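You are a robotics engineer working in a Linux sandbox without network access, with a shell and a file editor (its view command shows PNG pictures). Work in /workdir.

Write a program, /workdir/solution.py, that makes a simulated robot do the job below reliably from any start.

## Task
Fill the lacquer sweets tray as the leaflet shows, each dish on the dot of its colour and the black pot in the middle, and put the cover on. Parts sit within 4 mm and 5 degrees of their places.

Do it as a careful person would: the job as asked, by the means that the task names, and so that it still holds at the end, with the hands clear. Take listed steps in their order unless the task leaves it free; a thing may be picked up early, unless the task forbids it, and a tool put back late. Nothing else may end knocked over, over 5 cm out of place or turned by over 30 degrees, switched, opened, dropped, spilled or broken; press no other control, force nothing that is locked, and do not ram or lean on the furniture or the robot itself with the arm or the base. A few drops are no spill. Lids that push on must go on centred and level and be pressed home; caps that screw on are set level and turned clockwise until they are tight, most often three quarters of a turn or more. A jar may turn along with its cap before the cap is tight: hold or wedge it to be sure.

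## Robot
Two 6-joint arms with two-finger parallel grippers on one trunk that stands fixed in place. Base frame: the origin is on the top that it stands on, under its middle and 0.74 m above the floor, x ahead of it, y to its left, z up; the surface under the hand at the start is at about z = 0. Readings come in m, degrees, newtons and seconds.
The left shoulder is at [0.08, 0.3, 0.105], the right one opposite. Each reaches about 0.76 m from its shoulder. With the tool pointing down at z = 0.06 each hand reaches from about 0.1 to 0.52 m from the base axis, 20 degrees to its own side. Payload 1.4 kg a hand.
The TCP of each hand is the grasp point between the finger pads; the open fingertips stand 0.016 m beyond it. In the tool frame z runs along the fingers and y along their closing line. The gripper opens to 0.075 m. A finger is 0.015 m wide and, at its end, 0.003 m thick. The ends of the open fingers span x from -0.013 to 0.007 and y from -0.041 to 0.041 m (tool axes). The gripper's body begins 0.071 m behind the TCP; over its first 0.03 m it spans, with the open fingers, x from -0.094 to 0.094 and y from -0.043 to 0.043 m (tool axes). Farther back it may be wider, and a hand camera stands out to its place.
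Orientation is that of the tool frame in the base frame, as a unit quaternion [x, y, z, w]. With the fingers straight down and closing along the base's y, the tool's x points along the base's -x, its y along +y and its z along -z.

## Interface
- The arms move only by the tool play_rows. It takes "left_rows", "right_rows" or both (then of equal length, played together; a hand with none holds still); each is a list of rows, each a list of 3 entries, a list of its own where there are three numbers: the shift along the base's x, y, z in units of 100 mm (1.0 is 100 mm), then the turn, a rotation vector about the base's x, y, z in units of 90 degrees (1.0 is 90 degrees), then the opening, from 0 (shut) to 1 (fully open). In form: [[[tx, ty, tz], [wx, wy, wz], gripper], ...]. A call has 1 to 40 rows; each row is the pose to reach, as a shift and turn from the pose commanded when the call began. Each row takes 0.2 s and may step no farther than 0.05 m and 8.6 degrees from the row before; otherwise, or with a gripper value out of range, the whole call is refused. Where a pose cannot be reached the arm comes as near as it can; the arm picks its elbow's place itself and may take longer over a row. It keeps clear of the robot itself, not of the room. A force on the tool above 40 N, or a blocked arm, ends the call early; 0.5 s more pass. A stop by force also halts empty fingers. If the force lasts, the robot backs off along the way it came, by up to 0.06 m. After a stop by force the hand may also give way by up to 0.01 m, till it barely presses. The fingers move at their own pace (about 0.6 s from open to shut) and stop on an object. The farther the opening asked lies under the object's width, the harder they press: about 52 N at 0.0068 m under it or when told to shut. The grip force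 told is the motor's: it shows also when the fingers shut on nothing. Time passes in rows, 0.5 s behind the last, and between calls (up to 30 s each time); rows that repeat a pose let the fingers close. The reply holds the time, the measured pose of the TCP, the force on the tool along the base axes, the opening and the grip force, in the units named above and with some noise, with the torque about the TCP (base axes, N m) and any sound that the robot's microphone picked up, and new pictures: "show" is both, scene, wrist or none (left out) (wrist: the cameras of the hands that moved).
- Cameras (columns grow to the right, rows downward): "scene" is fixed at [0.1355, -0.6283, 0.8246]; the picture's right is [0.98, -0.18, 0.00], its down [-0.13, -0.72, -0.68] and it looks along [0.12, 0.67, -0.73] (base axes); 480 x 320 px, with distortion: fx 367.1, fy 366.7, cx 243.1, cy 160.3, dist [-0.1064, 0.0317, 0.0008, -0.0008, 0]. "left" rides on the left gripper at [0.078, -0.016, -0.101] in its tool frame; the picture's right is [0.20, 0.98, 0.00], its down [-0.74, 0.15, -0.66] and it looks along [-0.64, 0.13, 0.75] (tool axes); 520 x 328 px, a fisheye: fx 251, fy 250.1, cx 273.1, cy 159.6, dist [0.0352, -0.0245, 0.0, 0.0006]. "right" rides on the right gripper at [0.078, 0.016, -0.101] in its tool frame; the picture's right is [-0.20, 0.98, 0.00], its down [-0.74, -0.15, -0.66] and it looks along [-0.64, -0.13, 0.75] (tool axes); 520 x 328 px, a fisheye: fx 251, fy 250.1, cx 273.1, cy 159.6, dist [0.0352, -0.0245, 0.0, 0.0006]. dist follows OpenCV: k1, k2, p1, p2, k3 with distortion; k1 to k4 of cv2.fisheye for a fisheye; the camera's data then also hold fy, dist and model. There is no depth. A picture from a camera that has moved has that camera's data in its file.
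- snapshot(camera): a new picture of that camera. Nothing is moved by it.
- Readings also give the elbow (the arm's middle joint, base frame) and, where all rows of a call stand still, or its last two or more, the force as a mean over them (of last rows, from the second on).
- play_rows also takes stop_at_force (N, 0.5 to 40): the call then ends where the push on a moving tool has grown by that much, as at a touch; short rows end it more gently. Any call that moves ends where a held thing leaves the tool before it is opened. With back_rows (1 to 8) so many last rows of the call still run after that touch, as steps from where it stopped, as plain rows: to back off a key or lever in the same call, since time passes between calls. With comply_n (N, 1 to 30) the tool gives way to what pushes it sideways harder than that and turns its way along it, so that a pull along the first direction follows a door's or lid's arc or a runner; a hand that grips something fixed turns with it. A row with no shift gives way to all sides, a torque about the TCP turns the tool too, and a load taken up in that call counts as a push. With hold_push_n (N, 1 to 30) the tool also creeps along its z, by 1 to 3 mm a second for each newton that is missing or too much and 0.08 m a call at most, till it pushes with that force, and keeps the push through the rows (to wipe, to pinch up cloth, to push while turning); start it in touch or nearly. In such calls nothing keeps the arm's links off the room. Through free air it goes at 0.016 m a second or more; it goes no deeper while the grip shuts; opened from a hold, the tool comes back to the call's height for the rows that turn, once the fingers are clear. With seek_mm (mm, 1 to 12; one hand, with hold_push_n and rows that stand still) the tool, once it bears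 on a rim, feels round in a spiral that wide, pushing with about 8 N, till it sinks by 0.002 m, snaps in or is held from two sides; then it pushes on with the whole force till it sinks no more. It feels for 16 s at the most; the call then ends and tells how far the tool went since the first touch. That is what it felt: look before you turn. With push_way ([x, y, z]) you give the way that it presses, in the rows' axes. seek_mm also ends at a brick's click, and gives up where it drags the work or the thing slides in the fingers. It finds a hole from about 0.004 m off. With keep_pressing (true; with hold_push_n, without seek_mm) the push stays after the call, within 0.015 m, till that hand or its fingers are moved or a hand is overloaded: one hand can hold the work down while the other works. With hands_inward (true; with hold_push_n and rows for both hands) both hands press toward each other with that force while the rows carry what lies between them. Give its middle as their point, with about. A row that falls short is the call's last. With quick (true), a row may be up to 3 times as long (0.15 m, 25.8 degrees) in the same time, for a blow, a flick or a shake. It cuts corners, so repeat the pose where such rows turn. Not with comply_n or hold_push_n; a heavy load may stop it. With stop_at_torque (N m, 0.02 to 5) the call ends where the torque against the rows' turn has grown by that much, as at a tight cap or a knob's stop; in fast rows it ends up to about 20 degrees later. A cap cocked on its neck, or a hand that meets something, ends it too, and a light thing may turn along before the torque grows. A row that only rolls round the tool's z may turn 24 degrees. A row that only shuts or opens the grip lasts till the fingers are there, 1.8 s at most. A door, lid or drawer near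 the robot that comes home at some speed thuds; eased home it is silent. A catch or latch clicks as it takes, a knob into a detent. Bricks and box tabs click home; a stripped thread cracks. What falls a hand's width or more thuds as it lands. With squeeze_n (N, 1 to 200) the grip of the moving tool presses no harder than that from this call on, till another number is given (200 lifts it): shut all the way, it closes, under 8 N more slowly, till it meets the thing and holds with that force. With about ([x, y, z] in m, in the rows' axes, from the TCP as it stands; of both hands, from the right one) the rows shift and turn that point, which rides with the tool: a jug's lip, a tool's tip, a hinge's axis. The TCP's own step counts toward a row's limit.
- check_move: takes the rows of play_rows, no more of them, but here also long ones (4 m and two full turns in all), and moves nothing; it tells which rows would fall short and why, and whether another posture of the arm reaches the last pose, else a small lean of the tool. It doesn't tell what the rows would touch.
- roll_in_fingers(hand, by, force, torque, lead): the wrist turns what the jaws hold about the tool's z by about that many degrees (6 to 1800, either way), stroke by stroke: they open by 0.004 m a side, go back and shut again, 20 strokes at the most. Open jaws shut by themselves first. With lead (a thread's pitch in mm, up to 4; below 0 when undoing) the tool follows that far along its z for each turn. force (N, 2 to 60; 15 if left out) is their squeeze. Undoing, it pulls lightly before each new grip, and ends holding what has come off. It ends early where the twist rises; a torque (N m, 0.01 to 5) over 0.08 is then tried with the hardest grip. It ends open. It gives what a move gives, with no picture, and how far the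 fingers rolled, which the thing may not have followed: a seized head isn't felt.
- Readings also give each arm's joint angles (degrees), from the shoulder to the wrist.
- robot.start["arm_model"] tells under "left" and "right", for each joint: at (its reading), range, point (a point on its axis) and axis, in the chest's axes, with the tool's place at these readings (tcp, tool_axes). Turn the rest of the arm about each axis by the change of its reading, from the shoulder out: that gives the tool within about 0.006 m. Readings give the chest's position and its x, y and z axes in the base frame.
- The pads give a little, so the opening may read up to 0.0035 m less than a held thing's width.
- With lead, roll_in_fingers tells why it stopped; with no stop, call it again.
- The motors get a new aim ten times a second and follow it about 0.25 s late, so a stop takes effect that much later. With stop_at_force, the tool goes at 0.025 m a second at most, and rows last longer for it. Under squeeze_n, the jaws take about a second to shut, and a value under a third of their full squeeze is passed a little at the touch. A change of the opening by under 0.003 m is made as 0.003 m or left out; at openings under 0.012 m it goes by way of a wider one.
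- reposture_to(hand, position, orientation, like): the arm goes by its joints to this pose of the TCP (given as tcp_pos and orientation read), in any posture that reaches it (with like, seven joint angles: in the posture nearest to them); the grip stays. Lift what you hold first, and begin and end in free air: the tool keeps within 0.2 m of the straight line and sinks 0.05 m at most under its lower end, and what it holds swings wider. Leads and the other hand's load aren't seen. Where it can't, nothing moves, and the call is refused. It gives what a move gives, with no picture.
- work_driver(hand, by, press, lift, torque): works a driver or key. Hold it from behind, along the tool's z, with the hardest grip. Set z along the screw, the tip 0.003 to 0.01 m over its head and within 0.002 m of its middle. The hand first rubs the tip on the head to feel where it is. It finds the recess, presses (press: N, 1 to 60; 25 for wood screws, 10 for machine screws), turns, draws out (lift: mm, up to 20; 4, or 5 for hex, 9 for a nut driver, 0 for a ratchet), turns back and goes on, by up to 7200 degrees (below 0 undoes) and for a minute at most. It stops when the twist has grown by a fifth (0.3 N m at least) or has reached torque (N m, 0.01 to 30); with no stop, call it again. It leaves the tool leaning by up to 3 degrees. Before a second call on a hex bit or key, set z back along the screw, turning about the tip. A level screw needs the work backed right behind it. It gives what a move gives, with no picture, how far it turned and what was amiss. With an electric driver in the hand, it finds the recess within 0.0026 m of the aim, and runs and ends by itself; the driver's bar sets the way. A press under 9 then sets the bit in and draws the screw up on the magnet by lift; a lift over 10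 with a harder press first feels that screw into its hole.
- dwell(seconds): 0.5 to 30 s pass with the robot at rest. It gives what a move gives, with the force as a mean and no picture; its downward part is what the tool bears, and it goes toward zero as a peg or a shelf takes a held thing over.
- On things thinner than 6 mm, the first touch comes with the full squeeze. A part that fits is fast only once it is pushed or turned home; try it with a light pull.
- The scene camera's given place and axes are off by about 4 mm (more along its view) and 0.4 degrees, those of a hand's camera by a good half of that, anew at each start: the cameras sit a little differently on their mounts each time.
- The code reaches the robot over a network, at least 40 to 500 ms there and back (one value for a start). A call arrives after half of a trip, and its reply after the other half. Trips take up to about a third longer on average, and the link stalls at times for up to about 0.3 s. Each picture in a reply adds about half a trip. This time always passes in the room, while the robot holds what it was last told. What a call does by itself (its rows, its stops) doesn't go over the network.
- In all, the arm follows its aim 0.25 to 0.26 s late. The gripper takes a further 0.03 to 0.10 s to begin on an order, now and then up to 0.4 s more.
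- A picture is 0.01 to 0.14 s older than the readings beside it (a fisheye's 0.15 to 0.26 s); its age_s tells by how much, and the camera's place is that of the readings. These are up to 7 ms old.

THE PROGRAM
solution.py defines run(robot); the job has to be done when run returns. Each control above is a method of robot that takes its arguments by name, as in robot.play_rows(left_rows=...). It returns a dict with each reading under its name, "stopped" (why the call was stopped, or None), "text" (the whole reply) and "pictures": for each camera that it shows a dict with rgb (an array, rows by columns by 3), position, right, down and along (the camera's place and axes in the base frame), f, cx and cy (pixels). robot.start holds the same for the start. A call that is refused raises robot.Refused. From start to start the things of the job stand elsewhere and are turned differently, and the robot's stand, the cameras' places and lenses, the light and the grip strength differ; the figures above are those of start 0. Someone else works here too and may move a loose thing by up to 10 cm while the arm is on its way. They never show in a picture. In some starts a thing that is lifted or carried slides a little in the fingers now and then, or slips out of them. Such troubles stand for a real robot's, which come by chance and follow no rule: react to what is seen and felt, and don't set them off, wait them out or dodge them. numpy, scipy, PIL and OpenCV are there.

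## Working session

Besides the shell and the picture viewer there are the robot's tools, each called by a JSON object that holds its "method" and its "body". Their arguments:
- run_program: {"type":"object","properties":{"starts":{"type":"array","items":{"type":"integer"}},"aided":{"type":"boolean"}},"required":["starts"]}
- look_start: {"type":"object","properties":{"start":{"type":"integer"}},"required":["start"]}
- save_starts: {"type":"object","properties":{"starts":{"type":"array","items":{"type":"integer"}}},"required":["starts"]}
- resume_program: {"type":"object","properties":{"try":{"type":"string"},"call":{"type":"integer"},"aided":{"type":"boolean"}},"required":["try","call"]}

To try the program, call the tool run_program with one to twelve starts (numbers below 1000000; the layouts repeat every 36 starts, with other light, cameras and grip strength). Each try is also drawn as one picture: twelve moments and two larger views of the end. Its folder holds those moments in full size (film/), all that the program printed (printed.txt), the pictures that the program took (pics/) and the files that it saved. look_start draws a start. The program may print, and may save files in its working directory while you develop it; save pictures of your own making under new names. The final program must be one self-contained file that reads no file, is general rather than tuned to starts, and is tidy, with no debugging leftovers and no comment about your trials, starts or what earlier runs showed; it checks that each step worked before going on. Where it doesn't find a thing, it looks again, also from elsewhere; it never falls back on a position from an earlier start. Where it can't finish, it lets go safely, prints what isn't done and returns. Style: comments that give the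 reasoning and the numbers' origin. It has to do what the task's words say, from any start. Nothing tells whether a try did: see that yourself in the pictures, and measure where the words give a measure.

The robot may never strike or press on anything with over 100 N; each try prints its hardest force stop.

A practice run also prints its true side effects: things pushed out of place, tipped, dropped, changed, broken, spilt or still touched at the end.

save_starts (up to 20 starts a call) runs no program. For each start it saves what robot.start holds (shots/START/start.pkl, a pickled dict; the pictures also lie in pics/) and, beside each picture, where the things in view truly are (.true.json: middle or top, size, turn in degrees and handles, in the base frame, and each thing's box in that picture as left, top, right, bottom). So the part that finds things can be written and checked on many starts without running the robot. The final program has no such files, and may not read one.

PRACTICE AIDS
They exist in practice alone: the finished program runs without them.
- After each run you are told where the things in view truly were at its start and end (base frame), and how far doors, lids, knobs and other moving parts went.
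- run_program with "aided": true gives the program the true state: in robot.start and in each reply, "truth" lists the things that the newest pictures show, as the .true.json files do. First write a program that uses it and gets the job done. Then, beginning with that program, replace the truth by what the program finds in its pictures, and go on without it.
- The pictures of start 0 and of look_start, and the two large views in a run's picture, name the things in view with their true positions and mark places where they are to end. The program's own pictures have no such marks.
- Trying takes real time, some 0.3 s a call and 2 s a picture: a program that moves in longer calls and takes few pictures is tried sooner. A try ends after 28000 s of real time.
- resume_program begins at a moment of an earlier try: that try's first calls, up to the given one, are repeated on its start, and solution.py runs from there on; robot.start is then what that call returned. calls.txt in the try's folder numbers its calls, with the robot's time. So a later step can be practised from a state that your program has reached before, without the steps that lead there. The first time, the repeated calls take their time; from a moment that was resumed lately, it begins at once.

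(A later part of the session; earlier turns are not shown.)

```bash
cd /workdir && cat parts/80_job.py; cat shim.py drop.py show.sh
```

```text
# ---------------------------------------------------------------- the job

# Bearing (degrees, toward the arm's own side) and distance of the places from which each hand
# looks over the table. The last is also where it waits, with its elbow out of the other arm's way.
LOOKOUTS = [(0, 0.33), (-40, 0.32), (-70, 0.16), (-25, 0.16), (20, 0.16), (65, 0.16), (40, 0.31)]
# Looks at one place: the hand's twist (degrees), and how far short of the place it stays. The camera
# looks ahead, and sees past the fingertips what lies from 5 cm ahead of them to 5 cm behind.
CLOSE_LOOKS = [(0, 0.03), (0, 0.15), (70, 0.05), (-70, 0.05), (0, -0.05), (35, 0.12), (-35, 0.12)]
LOOKOUT_HEIGHT = 0.15
SQUEEZE = 30   # N; firm on rigid lacquer, and well under the gripper's most
TOUCH = 15     # N; above the joints' friction, which also shows as force
ATTEMPTS = 14  # per part; a relay, a slip or a part that was moved each take one


class Missing(Exception):
    """A thing is not to be seen from anywhere."""


class Job:
    def __init__(self, robot):
        self.robot = robot
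        self.estimate = Estimate(robot.start)
        self.arms = [Arm(robot, hand, self.estimate) for hand in HANDS]
        self.world = World(self.estimate)
        self.planner = Planner(self.world, self.arms)
        self.troubles = (Setback, robot.Refused)
        self.working = list(self.arms)  # the arms that are not parked
        self.tried = []                 # the grips tried on the present part where it now lies
        self.awkward = None             # the part for which no good grip was found

    # ------------------------------------------------------------ getting about

    def follow(self, arm, goal):
        arm.trim, way = np.zeros(6), self.planner.way(arm, goal)
        stopped = "no clear way" if way is None else arm.play(way)
        if stopped:
            arm.unfold()
            raise Setback(stopped)
        arm.anchor()

    def park(self, arm):
        if arm in self.working:
            bearing, distance = LOOKOUTS[-1]
            self.follow(arm, from_polar(arm.hand, SIDE[arm.hand] * bearing * DEG, distance, LOOKOUT_HEIGHT))
            self.working.remove(arm)

    def make_room(self, arm):
        """Only one arm at a time is over the table."""
        for other in self.arms:
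            if other is not arm:
                self.park(other)

    def travel(self, arm, goal):
        self.make_room(arm)
        self.working = [arm]
        self.follow(arm, goal)

    def can_go(self, arm, goal, opening):
        """Whether there is a way that the robot's own check of reach and collisions lets pass."""
        way = self.planner.way(arm, goal)
        if way is None:
            return False
        self.make_room(arm)
        return not arm.would_fall_short(way, opening)

    def approach(self, arm, goal, tolerance):
        stopped = arm.move(goal, pace=0.015)
        if stopped:
            raise Setback(stopped)
        arm.settle(goal, tolerance)

    def press_on(self, arm, goal):
        """Go slowly till something is in the way; tell whether it was. The joints' friction can
        trip the force stop too as they change direction, but only once."""
        return all(arm.move(goal, pace=0.005, stop_at_force=TOUCH) for _ in range(2))

    def lower(self, arm, goal, tolerance):
        """Approach a pose where something may be in the way; the soft arm then stays behind."""
        if self.press_on(arm, goal) or arm.tool()[2, 3] > goal[2, 3] + 0.007:
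            raise Setback("something was in the way")
        arm.settle(goal, tolerance)

    # ------------------------------------------------------------ looking

    def look_from(self, arm, bearing, distance, twist=0.0):
        """A picture from above the table; None if the hand cannot get there."""
        goal = from_polar(arm.hand, bearing, distance, LOOKOUT_HEIGHT, twist)
        if self.planner.body_room(goal, None) < 0.01:
            return None
        arm.opening = FULL_OPENING
        try:
            self.travel(arm, goal)
        except self.troubles as trouble:
            print(f"looking round: {trouble}")
            return None
        return arm.look()

    def survey(self, turn):
        """Look over the whole table for what is missing, with the bearings turned by so many degrees."""
        views = [self.look_from(arm, SIDE[arm.hand] * (bearing + turn) * DEG, distance)
                 for arm in self.arms if arm.held is None for bearing, distance in LOOKOUTS]
        views = [*filter(None, views), View(self.robot.snapshot(camera="scene")["pictures"]["scene"]).classify()]
        present = {*self.world.known(), *self.world.seated, *(arm.held for arm in self.arms)}
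        self.world.take_stock(views, [name for name in ("tray", "cover") if name not in present])
        if "leaflet" not in present:
            self.world.find_leaflet(views)
        self.world.take_stock(views, [name for name in STEPS[:-1] if name not in present])

    def look_near(self, name):
        """Look round where a part was last, with an empty hand, till it is found."""
        arm = min((arm for arm in self.arms if arm.held is None),
                  key=lambda arm: to_polar(arm.hand, self.world.last_seen[name])[1] + 0.1 * (arm not in self.working))
        for twist, short in CLOSE_LOOKS:
            bearing, distance = to_polar(arm.hand, self.world.last_seen[name])[:2]
            ahead, aside = distance - short * np.cos(twist * DEG), -short * np.sin(twist * DEG)
            view = self.look_from(arm, bearing + aside / max(ahead, 0.2), np.clip(ahead, 0.15, 0.42), twist * DEG)
            if view is not None:
                self.world.glance(view, [])
                if self.world.update(view, name):
                    return

    def locate(self, name):
        """Look for a missing part: round where it was last and then everywhere, three times over."""
        for turn in (0, 17, -12):
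            if self.world.pose(name) is None and name in self.world.last_seen:
                self.look_near(name)
            if self.world.pose(name) is None:
                self.survey(turn)
        if self.world.pose(name) is None:
            raise Missing(f"the {name} is nowhere to be seen")

    def confirm(self, arm, name, planned):
        """Look at a part that a plan relies on; give its pose, turned to match the planned one."""
        view = arm.look()
        if not self.world.update(view, name):
            self.world.lose(name, planned)
            raise Setback(f"the {name} is no longer there")
        if name in self.world.seated:
            raise Setback("it is in its place after all")
        self.world.glance(view, [name])
        T = self.world.pose(name)
        T = T @ nearest_turn(name, T, planned)
        distance, angle = gap(T, planned)
        if distance > 0.025 or angle > 12 * DEG:
            self.tried = []
            raise Setback(f"the {name} has moved")
        return T

    # ------------------------------------------------------------ handling

    def choose(self, name):
        for _, arm, grip, opening, pick, grasp in self.planner.options(name, self.tried, name == self.awkward):
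            if self.can_go(arm, self.world.pose(name) @ pick, opening):
                return arm, grip, opening, pick, grasp
        self.awkward = name
        self.world.lose(name, self.world.pose(name))  # a closer look may tell otherwise
        raise Setback("no grip reaches both the part and its place")

    def pick(self, name):
        T = self.world.pose(name)
        arm, grip, arm.opening, pick, grasp = self.choose(name)
        self.tried.append((arm.hand, grasp))

        def above(height):
            return grip.clear_of(arm, T, T @ pick, height)

        self.travel(arm, arm.raised(above(0.035), EMPTY_FLOOR))
        for height, tolerance in ((0.012, 0.003), (0.006, 0.002)):
            T = self.confirm(arm, name, T)
            if arm.slack(T @ pick) < 0:
                raise Setback("the grip is out of reach")
            self.approach(arm, above(height), tolerance)
        self.lower(arm, T @ pick, 0.0015)
        if gap(arm.tool(), T @ pick)[0] > 0.005:
            raise Setback("the fingers did not get to the grip")
        arm.set_opening(0, squeeze_n=SQUEEZE)
        if abs(arm.width - grip.width) > (0.012 if grip in CORNER_GRIPS else 0.005):
            self.world.lose(name, T)
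            raise Setback("the fingers did not close on the part")
        arm.held, arm.grip = name, grip
        arm.held_seen, arm.held_pattern = inv(grasp @ self.estimate.mount(arm.hand)), None
        self.world.lose(name, T)
        self.world.placed = None
        arm.look()
        self.approach(arm, shift(z=0.03) @ arm.tool(), 0.01)
        return arm

    def let_go(self, arm, place):
        """Open just enough, since neighbours are near, and draw the fingers back along the walls."""
        arm.set_opening(max(arm.grip.release, arm.width + 0.008))
        self.world.askew[arm.held], arm.held = arm.tool() @ inv(arm.grasp()), None
        self.approach(arm, arm.grip.clear_of(arm, place, arm.tool(), 0.035), 0.01)

    def set_down(self, arm):
        """Put the part on a free place on the table, to be taken anew."""
        name, places = arm.held, self.planner.spots_for(arm)
        place = next((place for place in places if self.can_go(arm, place @ arm.grasp(), arm.opening)), None)
        if place is None:
            arm.unfold()
            raise Setback("no free place to set the part down")
        self.travel(arm, shift(z=0.05) @ place @ arm.grasp())
        self.world.glance(arm.look(), [])
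        if self.planner.clearance(apply(place, SHAPES[name].solids[0].corners), name) < 0.005:
            raise Setback("something has been put where the part was to go")
        self.lower(arm, shift(z=0.012) @ place @ arm.grasp(), 0.002)
        self.press_on(arm, shift(z=-0.003) @ place @ arm.grasp())
        self.let_go(arm, place)
        if tilt_of(place) < 60 * DEG:  # it then comes to rest on its bottom
            self.world.lay(name, place @ inv(arm.grip.stance))
        if not self.world.update(arm.look(), name):
            self.world.lose(name, place)

    def insert(self, arm, turn, first_try):
        """Lower the part into its place in steps. The part and the tray show in the same picture,
        so the arm's own errors drop out of the comparison."""
        name, tray, aside = arm.held, self.world.pose("tray"), np.zeros(3)
        place = seat(name) @ SHAPES[name].symmetries[turn]

        def above(height):
            return shift(*aside + height * UP) @ tray @ place @ arm.grasp()

        def measure(strictly=False):
            nonlocal tray
            if name != "cover":
                self.confirm(arm, "tray", tray)
            elif not self.world.peer(arm.look()) and strictly:
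                self.world.lose("tray", tray)  # the other hand will tell whether it is gone or under glare
                raise Setback("the tray does not show through the cover")
            tray = self.world.pose("tray")

        self.travel(arm, above(0.07))
        # First over the neighbours' tops, then just over the rim, then down.
        for height, tolerance in ((0.045, 0.0015), (0.021, 0.001), (0.018, 0.0007)):
            measure(strictly=first_try and height > SHAFT)
            if not np.isfinite(self.planner.seat_costs(arm, name, arm.grasp()[None], leeway=3)[0, turn]):
                raise Setback("the place cannot be reached with this grip")
            self.lower(arm, above(height), tolerance)
        for attempt in range(3):
            self.press_on(arm, above(-0.002))
            self.estimate.loosen("tray")
            measure()
            off = (arm.tool() @ inv(arm.grasp()) - tray @ place)[:3, 3]
            if off[2] < 0.004:  # the ribs are 9 mm high
                break
            if attempt == 2:
                raise Setback("it did not go down into its place")
            aside = -0.0015 * unit(off * [1, 1, 0])  # it rests on something on the side to which it is off
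            self.lower(arm, above(off[2] + 0.004), 0.0007)
        self.world.placed = name
        self.world.fallen.add(name)
        self.let_go(arm, tray @ seat(name))
        self.estimate.loosen("tray")
        if not self.world.update(arm.look(), name):
            self.world.lose(name, tray @ seat(name))

    def regroup(self):
        """After a setback: find out whether the fingers still hold their part, and loosen empty ones."""
        for arm in self.working:
            if arm.held is not None:
                arm.read(self.robot.dwell(seconds=1))  # the jaws take a moment to close on nothing
            if arm.has_dropped():
                self.world.lose(arm.held, arm.tool() @ inv(arm.grasp()))
                self.world.fallen.add(arm.held)
                arm.held = None
            if arm.held is None and arm.opening == 0:
                arm.set_opening(arm.width + 0.012)

    def holder(self):
        return next((arm for arm in self.arms if arm.held is not None), None)

    def bring(self, name):
        """Get one part into its place, planning anew after each setback; tell whether it is there."""
        self.tried, insertions = [], 0
        for _ in range(ATTEMPTS):
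            try:
                self.locate("tray")
                if self.holder() is None:
                    self.locate(name)
                    if name in self.world.seated:
                        break
                    self.pick(name)
                    insertions = 0
                arm = self.holder()
                costs = self.planner.seat_costs(arm, name, arm.grasp()[None], leeway=2)[0]
                if arm.grip is GRIPS[name] and np.isfinite(costs).any() and insertions < 3:
                    insertions += 1
                    self.insert(arm, costs.argmin(), insertions == 1)
                else:
                    self.set_down(arm)
            except self.troubles as trouble:
                print(f"{name}: {trouble}")
                self.regroup()
            if name in self.world.seated:
                break
        return name in self.world.seated

    def withdraw(self):
        """Put down what is still in a hand, and take both hands away."""
        for _ in range(4):
            try:
                if self.holder() is not None:
                    self.set_down(self.holder())
                for arm in self.arms:
                    self.park(arm)
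                return
            except self.troubles as trouble:
                print(f"withdrawing: {trouble}")
                self.regroup()

    def do(self):
        try:
            for name in STEPS:
                if not self.bring(name):
                    break
        except Missing as missing:
            print(missing)
        self.withdraw()
        undone = [name for name in STEPS if name not in self.world.seated]
        print("Not in place: " + ", ".join(undone) if undone else "The tray is filled and covered.")


def run(robot):
    Job(robot).do()


# ======== development shim
import pickle, time, traceback
NAME={'lacquer sweets tray':'tray','melon seed pot':'pot','lacquer cover':'cover','leaflet':'leaflet',**{c+' sweets dish':c for c in DOTS}}
def _f(v):return '['+' '.join('%5.1f'%x for x in v)+']'
def _md(T):v=to_vector(T);return _f(v[:3]/DEG)+_f(v[3:]*1e3)
class Rec:
    def __init__(s,robot):s.r=robot;s.start=robot.start;s.Refused=robot.Refused;s.log=[('start',{},robot.start)];s.truth={};s.t=0;s.note(robot.start)
    def note(s,r):
        for t in r.get('truth') or []:
            if t['name'] in NAME:s.truth[NAME[t['name']]]=t
        s.t=r.get('t',s.t);s.last=r
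    def __getattr__(s,n):
        def call(**k):
            r=getattr(s.r,n)(**k);s.log.append((n,k,r));s.note(r);return r
        return call
REC=None;VERB=True
import builtins
DIAG=[];BRIEF=[]
def say(*a):
    DIAG.append(' '.join(['%3d %5.0f'%(len(REC.log)-1,REC.t),*map(str,a)]))
def print(*a):say('!!',*a);BRIEF.append(' '.join(map(str,a))[-1500 if 'Traceback' in str(a) else 0:][:1500 if 'Traceback' in str(a) else 70])
def _tp(n):
    t=REC.truth.get(n);return None if t is None else shift(t['centre'][0],t['centre'][1],t['foot_top_z'][0])@rot_z(t['yaw']*DEG)
def _wrap(cls,name,before=None,after=None):
    f=getattr(cls,name)
    def g(s,*a,**k):
        if before:before(s,*a,**k)
        r=f(s,*a,**k)
        if after:after(s,r,*a,**k)
        return r
    setattr(cls,name,g)
def _fit(f):return 'NONE' if f is None else 'sup %.2f amt %3.0f match %.2f'%(f.support,f.amount,f.match)
def _true(n):
    if n in REC.truth and 'tray' in REC.truth:
        T=inv(_tp('tray')@seat(n))@_tp(n);return 'TRUE '+_md(T@nearest_turn(n,T,np.eye(4)))[19:]+' yaw %.0f tilt %s'%(yaw_of(T@nearest_turn(n,T,np.eye(4)))/DEG,REC.truth[n]['tilt'])
    return ''
_wrap(Job,'choose',after=lambda s,r,n:say('== pick',n,r[0].hand,'tilt %.0f lean %.0f open %.0f'%(tilt_of(inv(r[1].frame)@r[4]@DOWN)/DEG,gap(r[3],r[4])[1]/DEG,r[2]*1e3),'CORNER'*(r[1] in CORNER_GRIPS),'dev',_f((inv(r[4])@r[3])[1:2,3]*1e3),'at',_f(s.world.pose(n)[:3,3]*1e3),'ptilt %.0f'%(tilt_of(s.world.pose(n))/DEG),'q',_f(joints(r[0].hand,s.world.pose(n)@r[3])/DEG)))
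_wrap(Job,'insert',before=lambda s,arm,*a:say('== insert',arm.held))
_wrap(Job,'set_down',before=lambda s,arm,*a:say('== set down',arm.held))
_wrap(Job,'survey',after=lambda s,r,t:say('survey',*['%s%s'%(n,_f(s.world.pose(n)[:2,3]*1e3)) if s.world.pose(n) is not None else n+' MISSING' for n in SHAPES]))
_fih=fit_in_hand
def fit_in_hand(v,n,tool,w,T,fresh):
    r=_fih(v,n,tool,w,T,fresh);say('   in hand'+' FRESH'*fresh,_fit(r)[:16],_md(inv(tool)@r.pose@inv(T)@tool));return r
def _tr(s,r,v,n,e=None):
    say('   glance' if GL else '   track',n,_fit(r),'' if r is None else _md(inv(s.pose(n) if e is None else e)@v.pose@r.pose))
GL=[]
FL=[None]
def _ff(s,r,v,n,a,b,sig,**k):
    if np.allclose(sig,spread(0.7,3,3,0.8)):say('   flat fit',n,_fit(r),_md(inv(a)@r.pose));FL[0]=1
_wrap(World,'fit',after=_ff)
_wrap(World,'glance',before=lambda *a:GL.append(1),after=lambda *a:GL.clear())
_wrap(World,'track',after=_tr)
_wrap(World,'lay',before=lambda s,n,T:n in s.flat and say('   RELAID',n,_md(inv(s.pose(n))@T)))
_wrap(Arm,'would_fall_short',after=lambda s,r,w,o:r and say('   check',s.hand,o,REC.last[s.hand+' hand would fall short'].split('(',1)[1][:130]))
def _pl(s,r,poses,pace=0,pause=0,**o):
    if r or o:say('   play',s.hand,o,'stopped:',r and r[:36],'width %.1f'%(s.width*1e3),'F',_f(REC.last[s.hand+'_ft_force']),_md(inv(poses[-1])@s.tool()) if len(poses) else '')
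_wrap(Arm,'play',after=_pl)
def _se(s,r,goal,tol,*a,**k):
    if tol<.002:say('   settled',_md(inv(s.within_reach([goal])[0])@s.tool()),'F',_f(REC.last[s.hand+'_ft_force']))
_wrap(Arm,'settle',after=_se)
LAST=[None]
_wrap(World,'fit',after=lambda s,r,*a,**k:LAST.append(r))
def _pe(s,r,v):
    say('   peer',r,_fit(max(LAST[-7:],key=lambda f:f.support)));del LAST[:]
    if JOB.holder():_co(0,s.pose('tray'),JOB.holder(),'tray',0)
_wrap(World,'peer',after=_pe)
def _co(s,r,arm,n,planned):
    if n=='tray' and arm.held:
        T=inv(r@seat(arm.held))@arm.tool()@inv(arm.grasp());say('   held vs seat',_md(T@nearest_turn(arm.held,T,np.eye(4))),_true(arm.held))
_wrap(Job,'confirm',after=_co)
_wrap(World,'in_seat',before=lambda *a:FL.__setitem__(0,0),after=lambda s,r,v,n:FL[0] and say('** inspect',n,'seated' if r else 'NOT SEATED',_true(n)))
_wrap(World,'find',after=lambda s,r,v,n:SV[0] or say('   find',n,n in s.fallen,_fit(r),'' if r is None else _md(v.pose@r.pose)))
SV=[0,0]
_wrap(World,'take_stock',before=lambda *a:SV.__setitem__(0,1),after=lambda *a:SV.__setitem__(0,0))
class Abort(BaseException):pass
def _lim(s,t):
    SV[1]+=1
    if SV[1]>3:raise Abort('too many surveys')
_wrap(Job,'survey',before=_lim)
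def run(robot):
    global REC,JOB
    REC=Rec(robot);t0=time.time()
    try:JOB=Job(REC);JOB.do()
    except (Exception,Abort):print(traceback.format_exc())
    finally:
        print('cpu %.0f real %.0f'%(time.process_time(),time.time()-t0))
        builtins.print('\n'.join(BRIEF[-8:]))
        if not isinstance(robot.start.get('replay'),bool):
            open('diag.txt','w').write('\n'.join(DIAG)+'\n')
            for n,k,r in REC.log:
                r.pop('text',0)
                for p in (r.get('pictures') or {}).values():p.pop('rgb',0)
            pickle.dump(REC.log,open('log.pkl','wb'))
# ======== practice harness: lets parts fall on purpose
_ins=Job.insert;DONE=set();DR=np.random.default_rng(0)
def _drop(s,arm,turn,first):
    n=arm.held
    if n in DONE or n not in WHO:return _ins(s,arm,turn,first)
    DONE.add(n);DR=np.random.default_rng(int(abs(s.world.pose('tray')[0,3])*1e6)+len(DONE))
    if MODE=='topple':
        spots,_=s.planner.spots(n,arm.grip);spots=spots[::3];g=arm.grasp();ang=DR.choice([85,95]) if n!='pot' else 70
        P=arm.raised(np.concatenate([spots@R@g for R in (rot_x(ang*DEG),rot_x(-ang*DEG),rot_y(ang*DEG),rot_y(-ang*DEG))]),.012)
        P[:,2,3]+=np.maximum(.02-apply(P,HOUSING.corners)[...,2].min(-1),0)
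        c=s.planner.strain(arm,P,5*DEG)+DR.uniform(0,1,len(P))+10*P[:,2,3];P=P[np.argsort(c)[:100]];c=s.planner.crowding(arm,P,.075,n,np.sort(c)[:100])
        goal=next((P[k] for k in np.argsort(c)[:8] if np.isfinite(c[k]) and s.can_go(arm,P[k],0)),None)
        if goal is None:return _ins(s,arm,turn,first)
        s.travel(arm,goal);T=arm.tool()@inv(g);arm.set_opening(.075)
        back=arm.tool()@shift(z=-.05)
    else:
        tray=s.world.pose('tray');goal=shift(z=.07)@tray@seat(n)@rot_z(2*np.pi*turn/SHAPES[n].turns)@arm.grasp()
        s.make_room(arm);s.working=[arm];way=s.planner.way(arm,goal)
        d=np.array([np.linalg.norm(T[:2,3]-tray[:2,3]) for T in way]);want=DR.uniform(.04,.15)
        k=max(2,int(np.argmax(d<want)) if (d<want).any() else len(way));arm.play(way[:k]);T=arm.tool()@inv(arm.grasp());arm.set_opening(.075);back=None
    s.world.lose(n,T);s.world.fallen.add(n);arm.held=None
    if back is not None:arm.move(back)
    say('## forced drop',n);raise Setback('dropped on purpose')
Job.insert=_drop
_br=Job.bring
def _bring(s,n):
    SV[1]=1
    try:ok=_br(s,n)
    except (Missing,Abort) as e:ok=False;print('##',n,'lost')
    t=REC.truth.get(n);print('##',n,'ok' if ok else 'FAILED',t['tilt'])
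    if not ok and s.holder():s.withdraw()
    return True
Job.bring=_bring
_lo=Job.locate
def _loc(s,n):
    miss=s.world.pose(n) is None;_lo(s,n)
    if miss and n in s.world.fallen:t=REC.truth[n];say('## located',n,'tilt %.0f'%(tilt_of(s.world.pose(n))/DEG),_f((s.world.pose(n)@shift(z=SHAPES[n].height/2))[:3,3]*1e3),'TRUE',t['tilt'],_f(np.array(t['centre'])*1e3))
Job.locate=_loc
#!/bin/sh
# brief view of a run's print
grep -v -e glance -e settled -e 'in hand' -e '  track' -e 'held vs' -e 'stopped: None' "$@" | cut -c1-190
```

{"method": "run_program", "body": {"starts": [3,8,14,19], "aided": true}}

```text
start 3: the program ran to its end; ended at 952 s after 500 calls; force stops 0; side effects: none; picture: runs/027_start3/film.png
truly, at the start (base frame, m): lacquer sweets tray middle [0.355, -0.016, 0.012], turned -91.0 degrees; red sweets dish middle [0.334, 0.205, 0.018], turned 89.0 degrees; yellow sweets dish middle [0.165, -0.032, 0.018], turned -78.0 degrees; green sweets dish middle [0.51, 0.214, 0.018], turned 82.0 degrees; orange sweets dish middle [0.42, 0.34, 0.018], turned 48.0 degrees; blue sweets dish middle [0.153, -0.162, 0.018], turned -47.0 degrees; white sweets dish middle [0.252, 0.382, 0.018], turned -107.0 degrees; melon seed pot middle [0.519, -0.094, 0.028], turned 104.0 degrees; lacquer cover middle [0.432, -0.307, 0.045], turned -80.0 degrees; leaflet middle [0.714, 0.061, 0.133], turned -97.0 degrees
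truly, at the end (base frame, m): lacquer sweets tray middle [0.355, -0.016, 0.012], turned -91.0 degrees; red sweets dish middle [0.414, -0.016, 0.026], turned -91.0 degrees; yellow sweets dish middle [0.385, 0.034, 0.026], turned -31.0 degrees; green sweets dish middle [0.326, 0.035, 0.026], turned 29.0 degrees; orange sweets dish middle [0.298, -0.015, 0.026], turned 89.0 degrees; blue sweets dish middle [0.325, -0.066, 0.026], turned 150.0 degrees; white sweets dish middle [0.385, -0.067, 0.026], turned -151.0 degrees; melon seed pot middle [0.355, -0.017, 0.036], turned -152.0 degrees; lacquer cover middle [0.355, -0.015, 0.053], turned 149.0 degrees
## white ok 0
## blue ok 0
pot: dropped on purpose
pot: the pot has moved
## pot ok 0
## cover ok 0
The tray is filled and covered.
cpu 78 real 1152

start 8: the program ran to its end; ended at 697 s after 440 calls; force stops 0; side effects: none; picture: runs/027_start8/film.png
truly, at the start (base frame, m): lacquer sweets tray middle [0.409, 0.147, 0.012], turned -175.0 degrees; red sweets dish middle [0.297, 0.469, 0.018], turned 171.0 degrees; yellow sweets dish middle [0.428, -0.04, 0.018], turned -114.0 degrees; green sweets dish middle [0.347, 0.355, 0.018], turned 122.0 degrees; orange sweets dish middle [0.492, 0.494, 0.018], turned -102.0 degrees; blue sweets dish middle [0.093, -0.091, 0.018], turned 168.0 degrees; white sweets dish middle [0.159, 0.212, 0.018], turned -110.0 degrees; melon seed pot middle [0.575, 0.383, 0.028], turned 7.0 degrees; lacquer cover middle [0.405, -0.273, 0.045], turned 84.0 degrees
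truly, at the end (base frame, m): lacquer sweets tray middle [0.409, 0.147, 0.012], turned -175.0 degrees; red sweets dish middle [0.412, 0.088, 0.026], turned -176.0 degrees; yellow sweets dish middle [0.461, 0.121, 0.026], turned -115.0 degrees; green sweets dish middle [0.457, 0.18, 0.026], turned -55.0 degrees; orange sweets dish middle [0.403, 0.205, 0.026], turned 5.0 degrees; blue sweets dish middle [0.357, 0.171, 0.026], turned 64.0 degrees; white sweets dish middle [0.361, 0.115, 0.026], turned 125.0 degrees; melon seed pot middle [0.409, 0.148, 0.036], turned -175.0 degrees; lacquer cover middle [0.41, 0.147, 0.053], turned -175.0 degrees
## green ok 0
## white ok 0
## blue ok 0
pot: dropped on purpose
## pot ok 0
## cover ok 0
The tray is filled and covered.
cpu 59 real 903

start 14: the program ran to its end; ended at 821 s after 500 calls; force stops 0; side effects: none; picture: runs/027_start14/film.png
truly, at the start (base frame, m): lacquer sweets tray middle [0.437, 0.019, 0.012], turned 2.0 degrees; red sweets dish middle [0.124, 0.061, 0.018], turned -105.0 degrees; yellow sweets dish middle [0.235, 0.018, 0.018], turned -56.0 degrees; green sweets dish middle [0.398, 0.441, 0.018], turned 106.0 degrees; orange sweets dish middle [0.505, 0.356, 0.018], turned 73.0 degrees; blue sweets dish middle [0.296, -0.378, 0.018], turned -57.0 degrees; white sweets dish middle [0.269, 0.362, 0.018], turned 109.0 degrees; melon seed pot middle [0.42, 0.196, 0.028], turned -68.0 degrees; lacquer cover middle [0.597, -0.273, 0.045], turned 172.0 degrees; leaflet middle [0.722, 0.097, 0.133], turned -75.0 degrees
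truly, at the end (base frame, m): lacquer sweets tray middle [0.437, 0.019, 0.012], turned 2.0 degrees; red sweets dish middle [0.435, 0.077, 0.026], turned 2.0 degrees; yellow sweets dish middle [0.386, 0.047, 0.026], turned 62.0 degrees; green sweets dish middle [0.386, -0.011, 0.026], turned 122.0 degrees; orange sweets dish middle [0.438, -0.038, 0.026], turned -179.0 degrees; blue sweets dish middle [0.487, -0.009, 0.026], turned -119.0 degrees; white sweets dish middle [0.486, 0.049, 0.026], turned -57.0 degrees; melon seed pot middle [0.436, 0.019, 0.036], turned -177.0 degrees; lacquer cover middle [0.438, 0.019, 0.053], turned -179.0 degrees
## blue ok 0
pot: dropped on purpose
pot: the pot has moved
pot: the pot is no longer there
## pot ok 0
## cover ok 0
The tray is filled and covered.
cpu 65 real 991

start 19: the program ran to its end; ended at 798 s after 464 calls; force stops 0; side effects: none; picture: runs/027_start19/film.png
truly, at the start (base frame, m): lacquer sweets tray middle [0.397, -0.07, 0.012], turned 114.0 degrees; red sweets dish middle [0.191, 0.02, 0.018], turned 101.0 degrees; yellow sweets dish middle [0.181, -0.189, 0.018], turned 126.0 degrees; green sweets dish middle [0.446, 0.183, 0.018], turned 25.0 degrees; orange sweets dish middle [0.33, 0.19, 0.018], turned 99.0 degrees; blue sweets dish middle [0.257, -0.409, 0.018], turned -19.0 degrees; white sweets dish middle [0.215, 0.216, 0.018], turned 56.0 degrees; melon seed pot middle [0.619, 0.115, 0.028], turned -113.0 degrees; lacquer cover middle [0.445, -0.359, 0.045], turned -90.0 degrees; leaflet middle [0.731, -0.198, 0.133], turned -86.0 degrees
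truly, at the end (base frame, m): lacquer sweets tray middle [0.397, -0.07, 0.012], turned 114.0 degrees; red sweets dish middle [0.343, -0.095, 0.026], turned 114.0 degrees; yellow sweets dish middle [0.39, -0.128, 0.026], turned 174.0 degrees; green sweets dish middle [0.443, -0.105, 0.026], turned -127.0 degrees; orange sweets dish middle [0.45, -0.045, 0.026], turned -66.0 degrees; blue sweets dish middle [0.402, -0.011, 0.026], turned -6.0 degrees; white sweets dish middle [0.349, -0.036, 0.026], turned 54.0 degrees; melon seed pot middle [0.396, -0.069, 0.036], turned 54.0 degrees; lacquer cover middle [0.396, -0.071, 0.053], turned 174.0 degrees
pot: the pot is no longer there
pot: left hand out of reach, approached as far as the arm can
pot: left hand out of reach, approached as far as the arm can
pot: the pot has moved
## pot ok 0
## cover ok 0
The tray is filled and covered.
cpu 69 real 962
```

```bash
cd /workdir && for s in 3 8 14 19; do echo "--- $s"; grep -e '##' -e '!!' runs/027_start$s/diag.txt | cut -c1-150; done
```

```text
--- 3
 39    85 !! yellow: the yellow has moved
 43    99 !! yellow: the yellow has moved
 74   152 !! ## yellow ok 0
 89   180 ## forced drop red
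 89   180 !! red: dropped on purpose
 91   186 ## located red tilt 177 [234.1 154.6  21.5] TRUE 180 [238.0 154.0  18.0]
159   312 !! ## red ok 0
203   393 !! ## orange ok 0
218   426 ## forced drop green
218   426 !! green: dropped on purpose
222   440 ## located green tilt 177 [180.7 -478.2   9.0] TRUE 180 [181.0 -471.0  18.0]
234   461 !! green: it slipped out of the fingers
239   468 ## located green tilt 179 [292.6 -404.5   9.1] TRUE 180 [291.0 -404.0  18.0]
302   574 !! ## green ok 0
330   625 !! ## white ok 0
357   680 !! ## blue ok 0
375   715 ## forced drop pot
375   715 !! pot: dropped on purpose
382   734 ## located pot tilt 90 [257.5 139.4  22.3] TRUE 90 [257.0 141.0  25.0]
404   773 !! pot: the pot has moved
469   887 ## located pot tilt 0 [355.0 -14.9  35.5] TRUE 0 [355.0 -17.0  36.0]
469   887 !! ## pot ok 0
499   944 !! ## cover ok 0
500   952 !! The tray is filled and covered.
500   952 !! cpu 78 real 1152
--- 8
 64   103 !! ## yellow ok 0
 79   131 ## forced drop red
 79   131 !! red: dropped on purpose
 82   143 ## located red tilt 178 [291.2 -96.8  10.1] TRUE 180 [286.0 -104.0  18.0]
152   244 !! ## red ok 0
202   317 !! ## orange ok 0
218   346 ## forced drop green
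218   346 !! green: dropped on purpose
226   363 ## located green tilt 90 [262.4 -523.3  20.4] TRUE 90 [259.0 -522.0  27.0]
270   437 !! ## green ok 0
319   505 !! ## white ok 0
348   549 !! ## blue ok 0
362   573 ## forced drop pot
362   573 !! pot: dropped on purpose
364   576 ## located pot tilt 0 [460.4 400.3  28.0] TRUE 0 [462.0 398.0  28.0]
389   609 !! ## pot ok 0
439   691 !! ## cover ok 0
440   697 !! The tray is filled and covered.
440   697 !! cpu 59 real 903
--- 14
 60   108 !! ## yellow ok 0
 74   137 ## forced drop red
 74   137 !! red: dropped on purpose
 78   150 ## located red tilt 0 [436.2 -314.6  18.0] TRUE 0 [433.0 -313.0  18.0]
 89   168 !! red: it slipped out of the fingers
 94   175 ## located red tilt 0 [496.9 -176.0  18.0] TRUE 0 [495.0 -176.0  18.0]
103   187 !! red: something was in the way
113   199 !! red: something was in the way
122   210 !! red: something was in the way
130   221 !! red: something was in the way
140   234 !! red: something was in the way
140   234 !! red: no grip reaches both the part and its place
142   237 ## located red tilt 0 [514.5 -167.4  18.0] TRUE 0 [513.0 -167.0  18.0]
155   258 !! red: the place cannot be reached with this grip
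192   316 !! ## red ok 0
246   401 !! ## orange ok 0
261   434 ## forced drop green
261   434 !! green: dropped on purpose
264   445 ## located green tilt 0 [251.7 -269.7  18.0] TRUE 0 [252.0 -269.0  18.0]
293   483 !! ## green ok 0
340   557 !! ## white ok 0
386   631 !! ## blue ok 0
402   663 ## forced drop pot
402   663 !! pot: dropped on purpose
409   680 ## located pot tilt 179 [214.3 -296.3  30.1] TRUE 90 [217.0 -291.0  25.0]
412   684 !! pot: the pot has moved
417   689 !! pot: the pot is no longer there
423   698 ## located pot tilt 91 [216.5 -290.7  22.9] TRUE 90 [217.0 -291.0  25.0]
471   772 !! ## pot ok 0
499   814 !! ## cover ok 0
500   821 !! The tray is filled and covered.
500   821 !! cpu 65 real 991
--- 19
 61   104 !! ## yellow ok 0
 87   141 !! ## red ok 0
114   193 !! orange: the orange has moved
144   235 !! ## orange ok 0
182   307 ## forced drop green
182   307 !! green: dropped on purpose
186   320 ## located green tilt 0 [400.6 319.9  18.0] TRUE 0 [401.0 316.0  18.0]
237   400 !! ## green ok 0
265   442 !! ## white ok 0
297   490 !! ## blue ok 0
315   526 ## forced drop pot
315   526 !! pot: dropped on purpose
319   534 ## located pot tilt 89 [251.0 178.3  24.7] TRUE 90 [251.0 178.0  25.0]
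337   562 !! pot: left hand out of reach, approached as far as the arm can
339   565 !! pot: left hand out of reach, approached as far as the arm can
344   579 !! pot: the pot has moved
364   618 !! pot: left hand out of reach, approached as far as the arm can
366   621 !! pot: left hand out of reach, approached as far as the arm can
371   635 !! pot: the pot has moved
375   648 !! pot: the pot is no longer there
377   651 ## located pot tilt 91 [218.9 130.3  23.1] TRUE 90 [218.0 130.0  25.0]
396   681 !! pot: left hand out of reach, approached as far as the arm can
398   684 !! pot: left hand out of reach, approached as far as the arm can
403   698 !! pot: the pot has moved
432   739 !! ## pot ok 0
463   790 !! ## cover ok 0
464   798 !! The tray is filled and covered.
464   798 !! cpu 69 real 962
```

```bash
cd /workdir && awk '$1>=90 && $1<=160' runs/027_start14/diag.txt | grep -v glance | cut -c1-200 | head -70
```

```text
 94   175    find red True sup 0.74 amt 100 match 0.78 [  0.2  -1.9  54.6][500.3 -175.1  -4.2]
 94   175 ## located red tilt 0 [496.9 -176.0  18.0] TRUE 0 [495.0 -176.0  18.0]
 95   175 == pick red right tilt 0 lean 15 open 66  dev [  0.0] at [496.9 -176.0   0.0] ptilt 0 q [ 23.1  43.6  66.4  62.2  12.8 -31.8]
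 97   179    track red sup 0.84 amt  89 match 0.71 [ -0.3  -1.6  -0.0][  2.4   1.2  -2.0]
 99   181    track red sup 0.84 amt  88 match 0.63 [ -0.1  -1.5  -0.1][  1.6   0.3  -0.3]
102   186    play right {'stop_at_force': 15} stopped: stopped in row 3 (right hand): the f width 65.8 F [ -6.9  -2.9  -1.1] [  0.5   0.3  -0.0][  0.6  -7.3 -24.1]
103   187    play right {'stop_at_force': 15} stopped: stopped in row 3 (right hand): the f width 65.8 F [ -7.2  -2.7  -1.8] [  0.4   0.2  -0.2][  0.2  -6.8 -24.3]
103   187 !! red: something was in the way
104   187 == pick red right tilt 10 lean 15 open 66  dev [  0.0] at [496.4 -175.7   0.0] ptilt 0 q [ 21.3  34.8  80.1  48.6   7.3 -32.3]
107   190    track red sup 0.80 amt  93 match 0.69 [ -0.7  -2.4  -0.2][  1.7  -1.9  -2.6]
109   193    track red sup 0.71 amt  89 match 0.60 [  0.3  -1.6  -0.0][  1.6  -0.7  -0.8]
112   198    play right {'stop_at_force': 15} stopped: stopped in row 4 (right hand): the f width 65.8 F [ -8.6  -2.6  -1.3] [  0.5  -0.5   0.3][ -3.3  -7.5 -23.7]
113   199    play right {'stop_at_force': 15} stopped: stopped in row 3 (right hand): the f width 65.8 F [ -2.5   0.5   1.4] [ -0.0   0.3   0.2][ -3.0  -7.6 -23.2]
113   199 !! red: something was in the way
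114   199 == pick red right tilt 10 lean 15 open 66  dev [  0.0] at [496.5 -176.0   0.0] ptilt 0 q [ 24.7  54.0  49.8  77.4  17.9 -30.3]
117   202    track red sup 0.84 amt  84 match 0.72 [ -0.2  -1.4   0.1][  1.0   1.4  -1.9]
119   205    track red sup 0.90 amt  86 match 0.66 [ -0.1  -1.6  -0.1][  1.1  -0.1  -0.0]
121   209    play right {'stop_at_force': 15} stopped: stopped in row 5 (right hand): the f width 65.8 F [ -9.8  -3.9  -0.4] [  1.2  -0.2  -0.1][  7.4  -7.6 -24.0]
122   210    play right {'stop_at_force': 15} stopped: stopped in row 2 (right hand): the f width 65.8 F [  3.6   1.1   1.3] [  0.6  -0.2  -0.0][  6.7  -7.2 -24.4]
122   210 !! red: something was in the way
123   210 == pick red right tilt 40 lean 15 open 66  dev [  0.0] at [496.2 -176.0   0.0] ptilt 0 q [ 14.6  17.5 113.2   8.3 -11.1 -29.6]
126   214    track red sup 0.67 amt  47 match 0.44 [ -0.3   0.4   0.3][  5.3  -2.5  -3.0]
128   217    track red sup 0.63 amt  81 match 0.58 [  0.1  -0.2   0.5][  0.3  -0.6  -0.2]
130   221    play right {'stop_at_force': 15} stopped: None width 65.5 F [ -2.5  -1.2  13.2] [  1.4  -5.1  -0.6][-24.0  -8.8  -2.8]
130   221 !! red: something was in the way
131   221 == pick red right tilt 20 lean 15 open 66  dev [  0.0] at [496.7 -175.9   0.0] ptilt 0 q [ 19.2  27.6  92.2  35.5   1.4 -32.4]
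133   224    track red sup 0.66 amt  87 match 0.65 [  0.3   0.1  -1.0][ 22.5  -9.2  -4.4]
133   224    RELAID red [  0.3   0.1  -1.0][ 22.5  -9.2  -4.4]
135   226    track red sup 0.65 amt  78 match 0.55 [  0.4  -1.5  -0.1][  0.9   0.2   0.3]
140   234    play right {'stop_at_force': 15} stopped: None width 66.1 F [ -7.5   1.5  23.2] [  7.0  -3.8  -0.8][-19.8 -25.8  -8.4]
140   234 !! red: something was in the way
140   234 !! red: no grip reaches both the part and its place
142   237    RELAID cover [ -0.3  -0.1  -5.7][-30.6   3.7   2.2]
142   237    find red True sup 0.74 amt 104 match 0.91 [ -0.2  -1.2  53.9][517.7 -166.8  -5.1]
142   237 ## located red tilt 0 [514.5 -167.4  18.0] TRUE 0 [513.0 -167.0  18.0]
143   237 == pick red right tilt 30 lean 0 open 75  dev [  0.0] at [514.5 -167.4   0.0] ptilt 0 q [ 12.6  32.7  84.1  39.6 -19.1 -36.9]
145   241    track red sup 0.82 amt  97 match 0.66 [ -0.4  -1.3  -0.5][  2.8  -0.4  -0.9]
147   244    track red sup 0.79 amt 126 match 0.74 [ -0.4  -0.9  -0.2][  1.9  -0.5  -0.4]
150   248    play right {'stop_at_force': 15} stopped: None width 75.1 F [ -0.7  -0.3   2.0] [ -0.0   0.3   0.1][ -0.2   0.2   0.7]
150   248    settled [ -0.0   0.3   0.1][ -0.2   0.2   0.7] F [ -0.7  -0.3   2.0]
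151   252    play right {'squeeze_n': 30} stopped: None width 55.7 F [  3.9   0.9   1.7] 
152   252    in hand FRESH sup 0.58 amt  96 [  0.4  -0.7   0.5][ -1.5  -2.3  -1.5]
153   254 == insert red
155   258    in hand sup 0.63 amt 104 [  0.0  -5.1  -0.1][  2.8  -0.1   3.3]
155   258    track tray sup 0.94 amt 148 match 0.62 [  0.7   0.3   0.2][ -0.8  -3.2   3.5]
155   258    held vs seat [  1.2  -5.6   0.3][  1.5   4.1  61.1] TRUE [ -2.8   4.9  56.5] yaw 0 tilt 5
155   258 !! red: the place cannot be reached with this grip
156   260 == set down red
160   266    play right {'stop_at_force': 15} stopped: None width 55.4 F [ -1.1   0.5   1.6] [  0.1   0.3   0.0][  1.6   1.1  -2.5]
```

```bash
cd /workdir && awk '$1>=319 && $1<=412' runs/027_start19/diag.txt | grep -v -e glance -e settled | cut -c1-220 | head -90
```

```text
319   534    find pot True sup 0.93 amt  94 match 1.00 [  2.9  92.3  43.8][225.8 165.9  24.4]
319   534 ## located pot tilt 89 [251.0 178.3  24.7] TRUE 90 [251.0 178.0  25.0]
320   534 == pick pot left tilt 0 lean 0 open 75  dev [  0.0] at [225.8 165.9  24.4] ptilt 89 q [-37.4  -0.1 121.8  57.8  -0.5  26.4]
322   538    track pot sup 1.00 amt  54 match 0.97 [  0.8   1.0  -0.9][ -0.2  -0.5   0.8]
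324   540    track pot sup 1.00 amt  72 match 1.00 [  0.9   0.5   1.4][ -1.4   1.2  -0.8]
326   544    play left {'stop_at_force': 15} stopped: None width 74.5 F [ -0.2  -0.7   2.0] [ -0.2   0.1   0.1][  1.7  -0.6  -1.5]
328   548    play left {'squeeze_n': 30} stopped: None width 55.4 F [ -1.0   1.0  -0.1] 
329   548    in hand FRESH sup 0.81 amt  58 [ -0.5  -0.1   0.4][  0.1   1.7  -1.5]
330   550 == set down pot
334   557    play left {'stop_at_force': 15} stopped: None width 55.4 F [ -2.2  -0.2   1.3] [  0.8  -0.4  -0.1][  0.2  -1.0  -0.2]
335   558    play left {'stop_at_force': 15} stopped: None width 55.4 F [ -1.1   1.9   2.8] [ -0.9   0.2  -0.1][  0.5   4.4   0.4]
337   562    play left {} stopped: left hand out of reach, approached a width 66.6 F [  3.1   3.7   0.1] [  0.5  -0.2   0.1][  0.1  -1.8  19.1]
337   562 !! pot: left hand out of reach, approached as far as the arm can
338   564    play left {} stopped: left hand out of reach, approached a width 66.6 F [ -1.3  -1.3  -1.1] [-26.8 -74.7 122.3][311.5 -209.5  90.4]
339   565    play left {} stopped: left hand out of reach, approached a width 66.6 F [  2.1   3.9  -0.8] [-61.8  14.6  13.3][175.8 151.8  79.8]
339   565 !! pot: left hand out of reach, approached as far as the arm can
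342   573 == pick pot right tilt 15 lean 0 open 70  dev [  0.0] at [234.6 127.4   9.8] ptilt 26 q [ 56.0  54.5  42.3  79.1 -29.8 -19.3]
344   579    track pot NONE 
344   579    find pot True sup 0.89 amt  52 match 0.66 [-123.2 131.0   1.6][238.6 132.1  56.3]
344   579 !! pot: the pot has moved
346   588 == pick pot left tilt 0 lean 0 open 75  dev [  0.0] at [238.6 132.1  56.3] ptilt 179 q [-42.0   5.9 114.5  60.5  -0.2  -8.5]
348   593    track pot sup 0.99 amt  87 match 0.50 [  1.2   1.0   3.7][ -0.1  -1.8   2.0]
350   595    track pot sup 1.00 amt  98 match 0.72 [  0.1   0.0   0.1][  0.1  -0.3  -0.1]
352   598    play left {'stop_at_force': 15} stopped: None width 75.1 F [ -0.5  -0.4   1.1] [  0.1   0.3  -0.3][  0.6  -0.4  -1.7]
354   602    play left {'squeeze_n': 30} stopped: None width 49.6 F [ -0.1   0.5  -0.2] 
355   602    in hand FRESH sup 0.86 amt  88 [ -0.0   0.2  -0.4][  1.1   1.8  -1.4]
356   604 == set down pot
360   612    play left {'stop_at_force': 15} stopped: None width 49.6 F [ -0.9   0.0   1.0] [  1.1   0.2  -0.2][ -0.3  -2.7  -0.2]
362   615    play left {'stop_at_force': 15} stopped: None width 49.6 F [ -0.8  -0.2   3.7] [ -1.1  -0.1  -0.1][  0.1   4.2  -0.9]
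364   618    play left {} stopped: left hand out of reach, approached a width 59.5 F [  2.2  -0.1  -2.8] [ -0.2  -0.5   0.3][ -0.1  -0.5  40.4]
364   618 !! pot: left hand out of reach, approached as far as the arm can
365   620    play left {} stopped: left hand out of reach, approached a width 59.5 F [  1.0   3.2   0.0] [-25.2 -69.6 125.5][319.8 -209.9  91.2]
366   621    play left {} stopped: left hand out of reach, approached a width 59.5 F [  1.8   1.0  -1.8] [-56.9  15.5  14.1][174.5 144.2  83.9]
366   621 !! pot: left hand out of reach, approached as far as the arm can
369   629 == pick pot right tilt 15 lean 0 open 75  dev [  0.0] at [198.8 128.9  51.4] ptilt 122 q [ 56.6  52.1  49.0  76.6 -35.2 -18.5]
371   635    track pot sup 0.61 amt  39 match 0.32 [-16.4  -9.5 -15.1][  9.2 -14.8  -1.7]
371   635 !! pot: the pot has moved
373   643 == pick pot left tilt 0 lean 0 open 75  dev [  0.0] at [194.1 112.0  51.9] ptilt 123 q [-35.5  20.9 101.8  78.1  25.8  45.9]
375   648    track pot NONE 
375   648    find pot True NONE 
375   648 !! pot: the pot is no longer there
377   651    find pot True sup 1.00 amt 101 match 0.96 [ 32.1  85.4  13.1][191.5 136.2  23.5]
377   651 ## located pot tilt 91 [218.9 130.3  23.1] TRUE 90 [218.0 130.0  25.0]
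378   651 == pick pot left tilt 0 lean 0 open 75  dev [  0.0] at [191.5 136.2  23.5] ptilt 91 q [-53.2  -0.4 122.4  58.1   1.4  49.0]
380   656    track pot sup 1.00 amt  54 match 0.98 [ -1.1  -0.3   0.5][ -2.6  -0.3  -0.2]
382   658    track pot sup 1.00 amt  72 match 0.99 [  0.7   0.3  -0.3][ -1.1   0.2  -0.9]
385   663    play left {'stop_at_force': 15} stopped: None width 74.5 F [ -0.9   0.4   2.0] [  0.1   0.1   0.1][  0.2  -0.1   0.1]
386   666    play left {'squeeze_n': 30} stopped: None width 55.4 F [ -1.7   2.5   0.6] 
387   666    in hand FRESH sup 0.88 amt  63 [ -0.6   0.0  -0.1][  0.5   2.0  -1.5]
388   668 == set down pot
392   675    play left {'stop_at_force': 15} stopped: None width 55.4 F [ -0.7   1.1   1.8] [  0.9  -0.2   0.0][ -0.8  -2.9   0.1]
394   678    play left {'stop_at_force': 15} stopped: None width 55.4 F [ -1.5   0.1   3.6] [ -0.8   0.1  -0.4][ -0.6   4.0  -0.4]
396   681    play left {} stopped: left hand out of reach, approached a width 66.6 F [  3.2   2.9   0.6] [ -0.4  -0.3   0.0][ -0.0   0.1  16.6]
396   681 !! pot: left hand out of reach, approached as far as the arm can
397   683    play left {} stopped: left hand out of reach, approached a width 66.6 F [  3.5   2.5   0.0] [-27.5 -76.0 121.8][313.3 -210.0  88.2]
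398   684    play left {} stopped: left hand out of reach, approached a width 66.6 F [  2.5   2.5  -0.7] [-62.7  15.8  13.4][182.0 151.5  79.2]
398   684 !! pot: left hand out of reach, approached as far as the arm can
401   692 == pick pot right tilt 15 lean 0 open 70  dev [  0.0] at [234.1 126.5  11.3] ptilt 26 q [ 56.2  54.3  42.1  79.5 -29.3 -19.6]
403   698    track pot sup 0.72 amt  60 match 0.57 [-17.1 -11.2  11.8][ -4.5  -3.3  -7.4]
403   698 !! pot: the pot has moved
404   698 == pick pot right tilt 5 lean 0 open 70  dev [  0.0] at [234.7 133.8   0.0] ptilt 0 q [ 61.4  45.7  57.5  76.5  -5.0  93.3]
406   705    track pot sup 0.93 amt  84 match 0.77 [  1.7   0.6  -5.3][ -5.7  -2.0   1.9]
408   707    track pot sup 0.95 amt  87 match 0.85 [ -0.1  -0.4  -2.5][ -0.8   0.2   2.4]
412   713    play right {'stop_at_force': 15} stopped: None width 69.7 F [  1.6   2.9   1.8] [  0.3   0.1   0.1][  0.7  -0.3  -1.0]
```

```bash
cd /workdir && awk '$1>=1 && $1<=150' runs/027_start14/diag.txt | grep -e cover | cut -c1-260 | head -40; ls runs/027_start14/pics | sed -n 28,48p
```

```text
 33    44 survey red[123.9  64.1] yellow[236.2  20.3] green[400.2 451.1] orange[508.3 363.6] blue[297.8 -379.7] white[270.5 371.9] pot[428.1 200.9] cover[602.9 -272.2] tray[439.3  23.2] leaflet[640.0  80.0]
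 81   154    glance cover sup 0.94 amt 157 match 0.53 [ -0.3   0.1   0.0][  1.6   0.9   1.9]
 83   157    glance cover sup 0.60 amt  59 match 0.21 [ -0.1  -0.0   0.1][  1.8   1.6   1.3]
 94   175    glance cover sup 0.91 amt 138 match 0.67 [ -0.3  -0.1   0.1][  3.0   0.8   1.0]
142   237    glance cover sup 0.94 amt 137 match 0.66 [ -0.3  -0.1  -5.7][-30.6   3.7   2.2]
142   237    RELAID cover [ -0.3  -0.1  -5.7][-30.6   3.7   2.2]
032_right.png
034_right.json
034_right.png
037_right.json
037_right.png
039_right.json
039_right.png
040_scene.json
040_scene.png
046_left.json
046_left.png
048_left.json
048_left.png
054_left.json
054_left.png
058_left.json
058_left.png
062_left.json
062_left.png
066_left.json
066_left.png
```

```bash
cd /workdir && ls runs/027_start14/pics | grep png | awk -F_ '$1>=90 && $1<=150' | tr '\n' ' '; python3 - <<'E'
import cv2,glob,numpy as np
fs=[f for f in sorted(glob.glob('runs/027_start14/pics/*.png')) if 93<=int(f.split('/')[-1][:3])<=143]
fs=[fs[i] for i in (0,1,2,4,len(fs)-3,len(fs)-1)]
ims=[cv2.putText(cv2.imread(f),f.split('/')[-1],(5,20),0,.6,(255,255,255),2) for f in fs]
cv2.imwrite('v/a.png',np.vstack([np.hstack(ims[:3]),np.hstack(ims[3:])]))
E
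```

```text
096_right.png 100_right.png 102_right.png 107_right.png 115_right.png 118_right.png 120_right.png 129_right.png 131_right.png 140_right.png 143_right.png 150_right.png 
```

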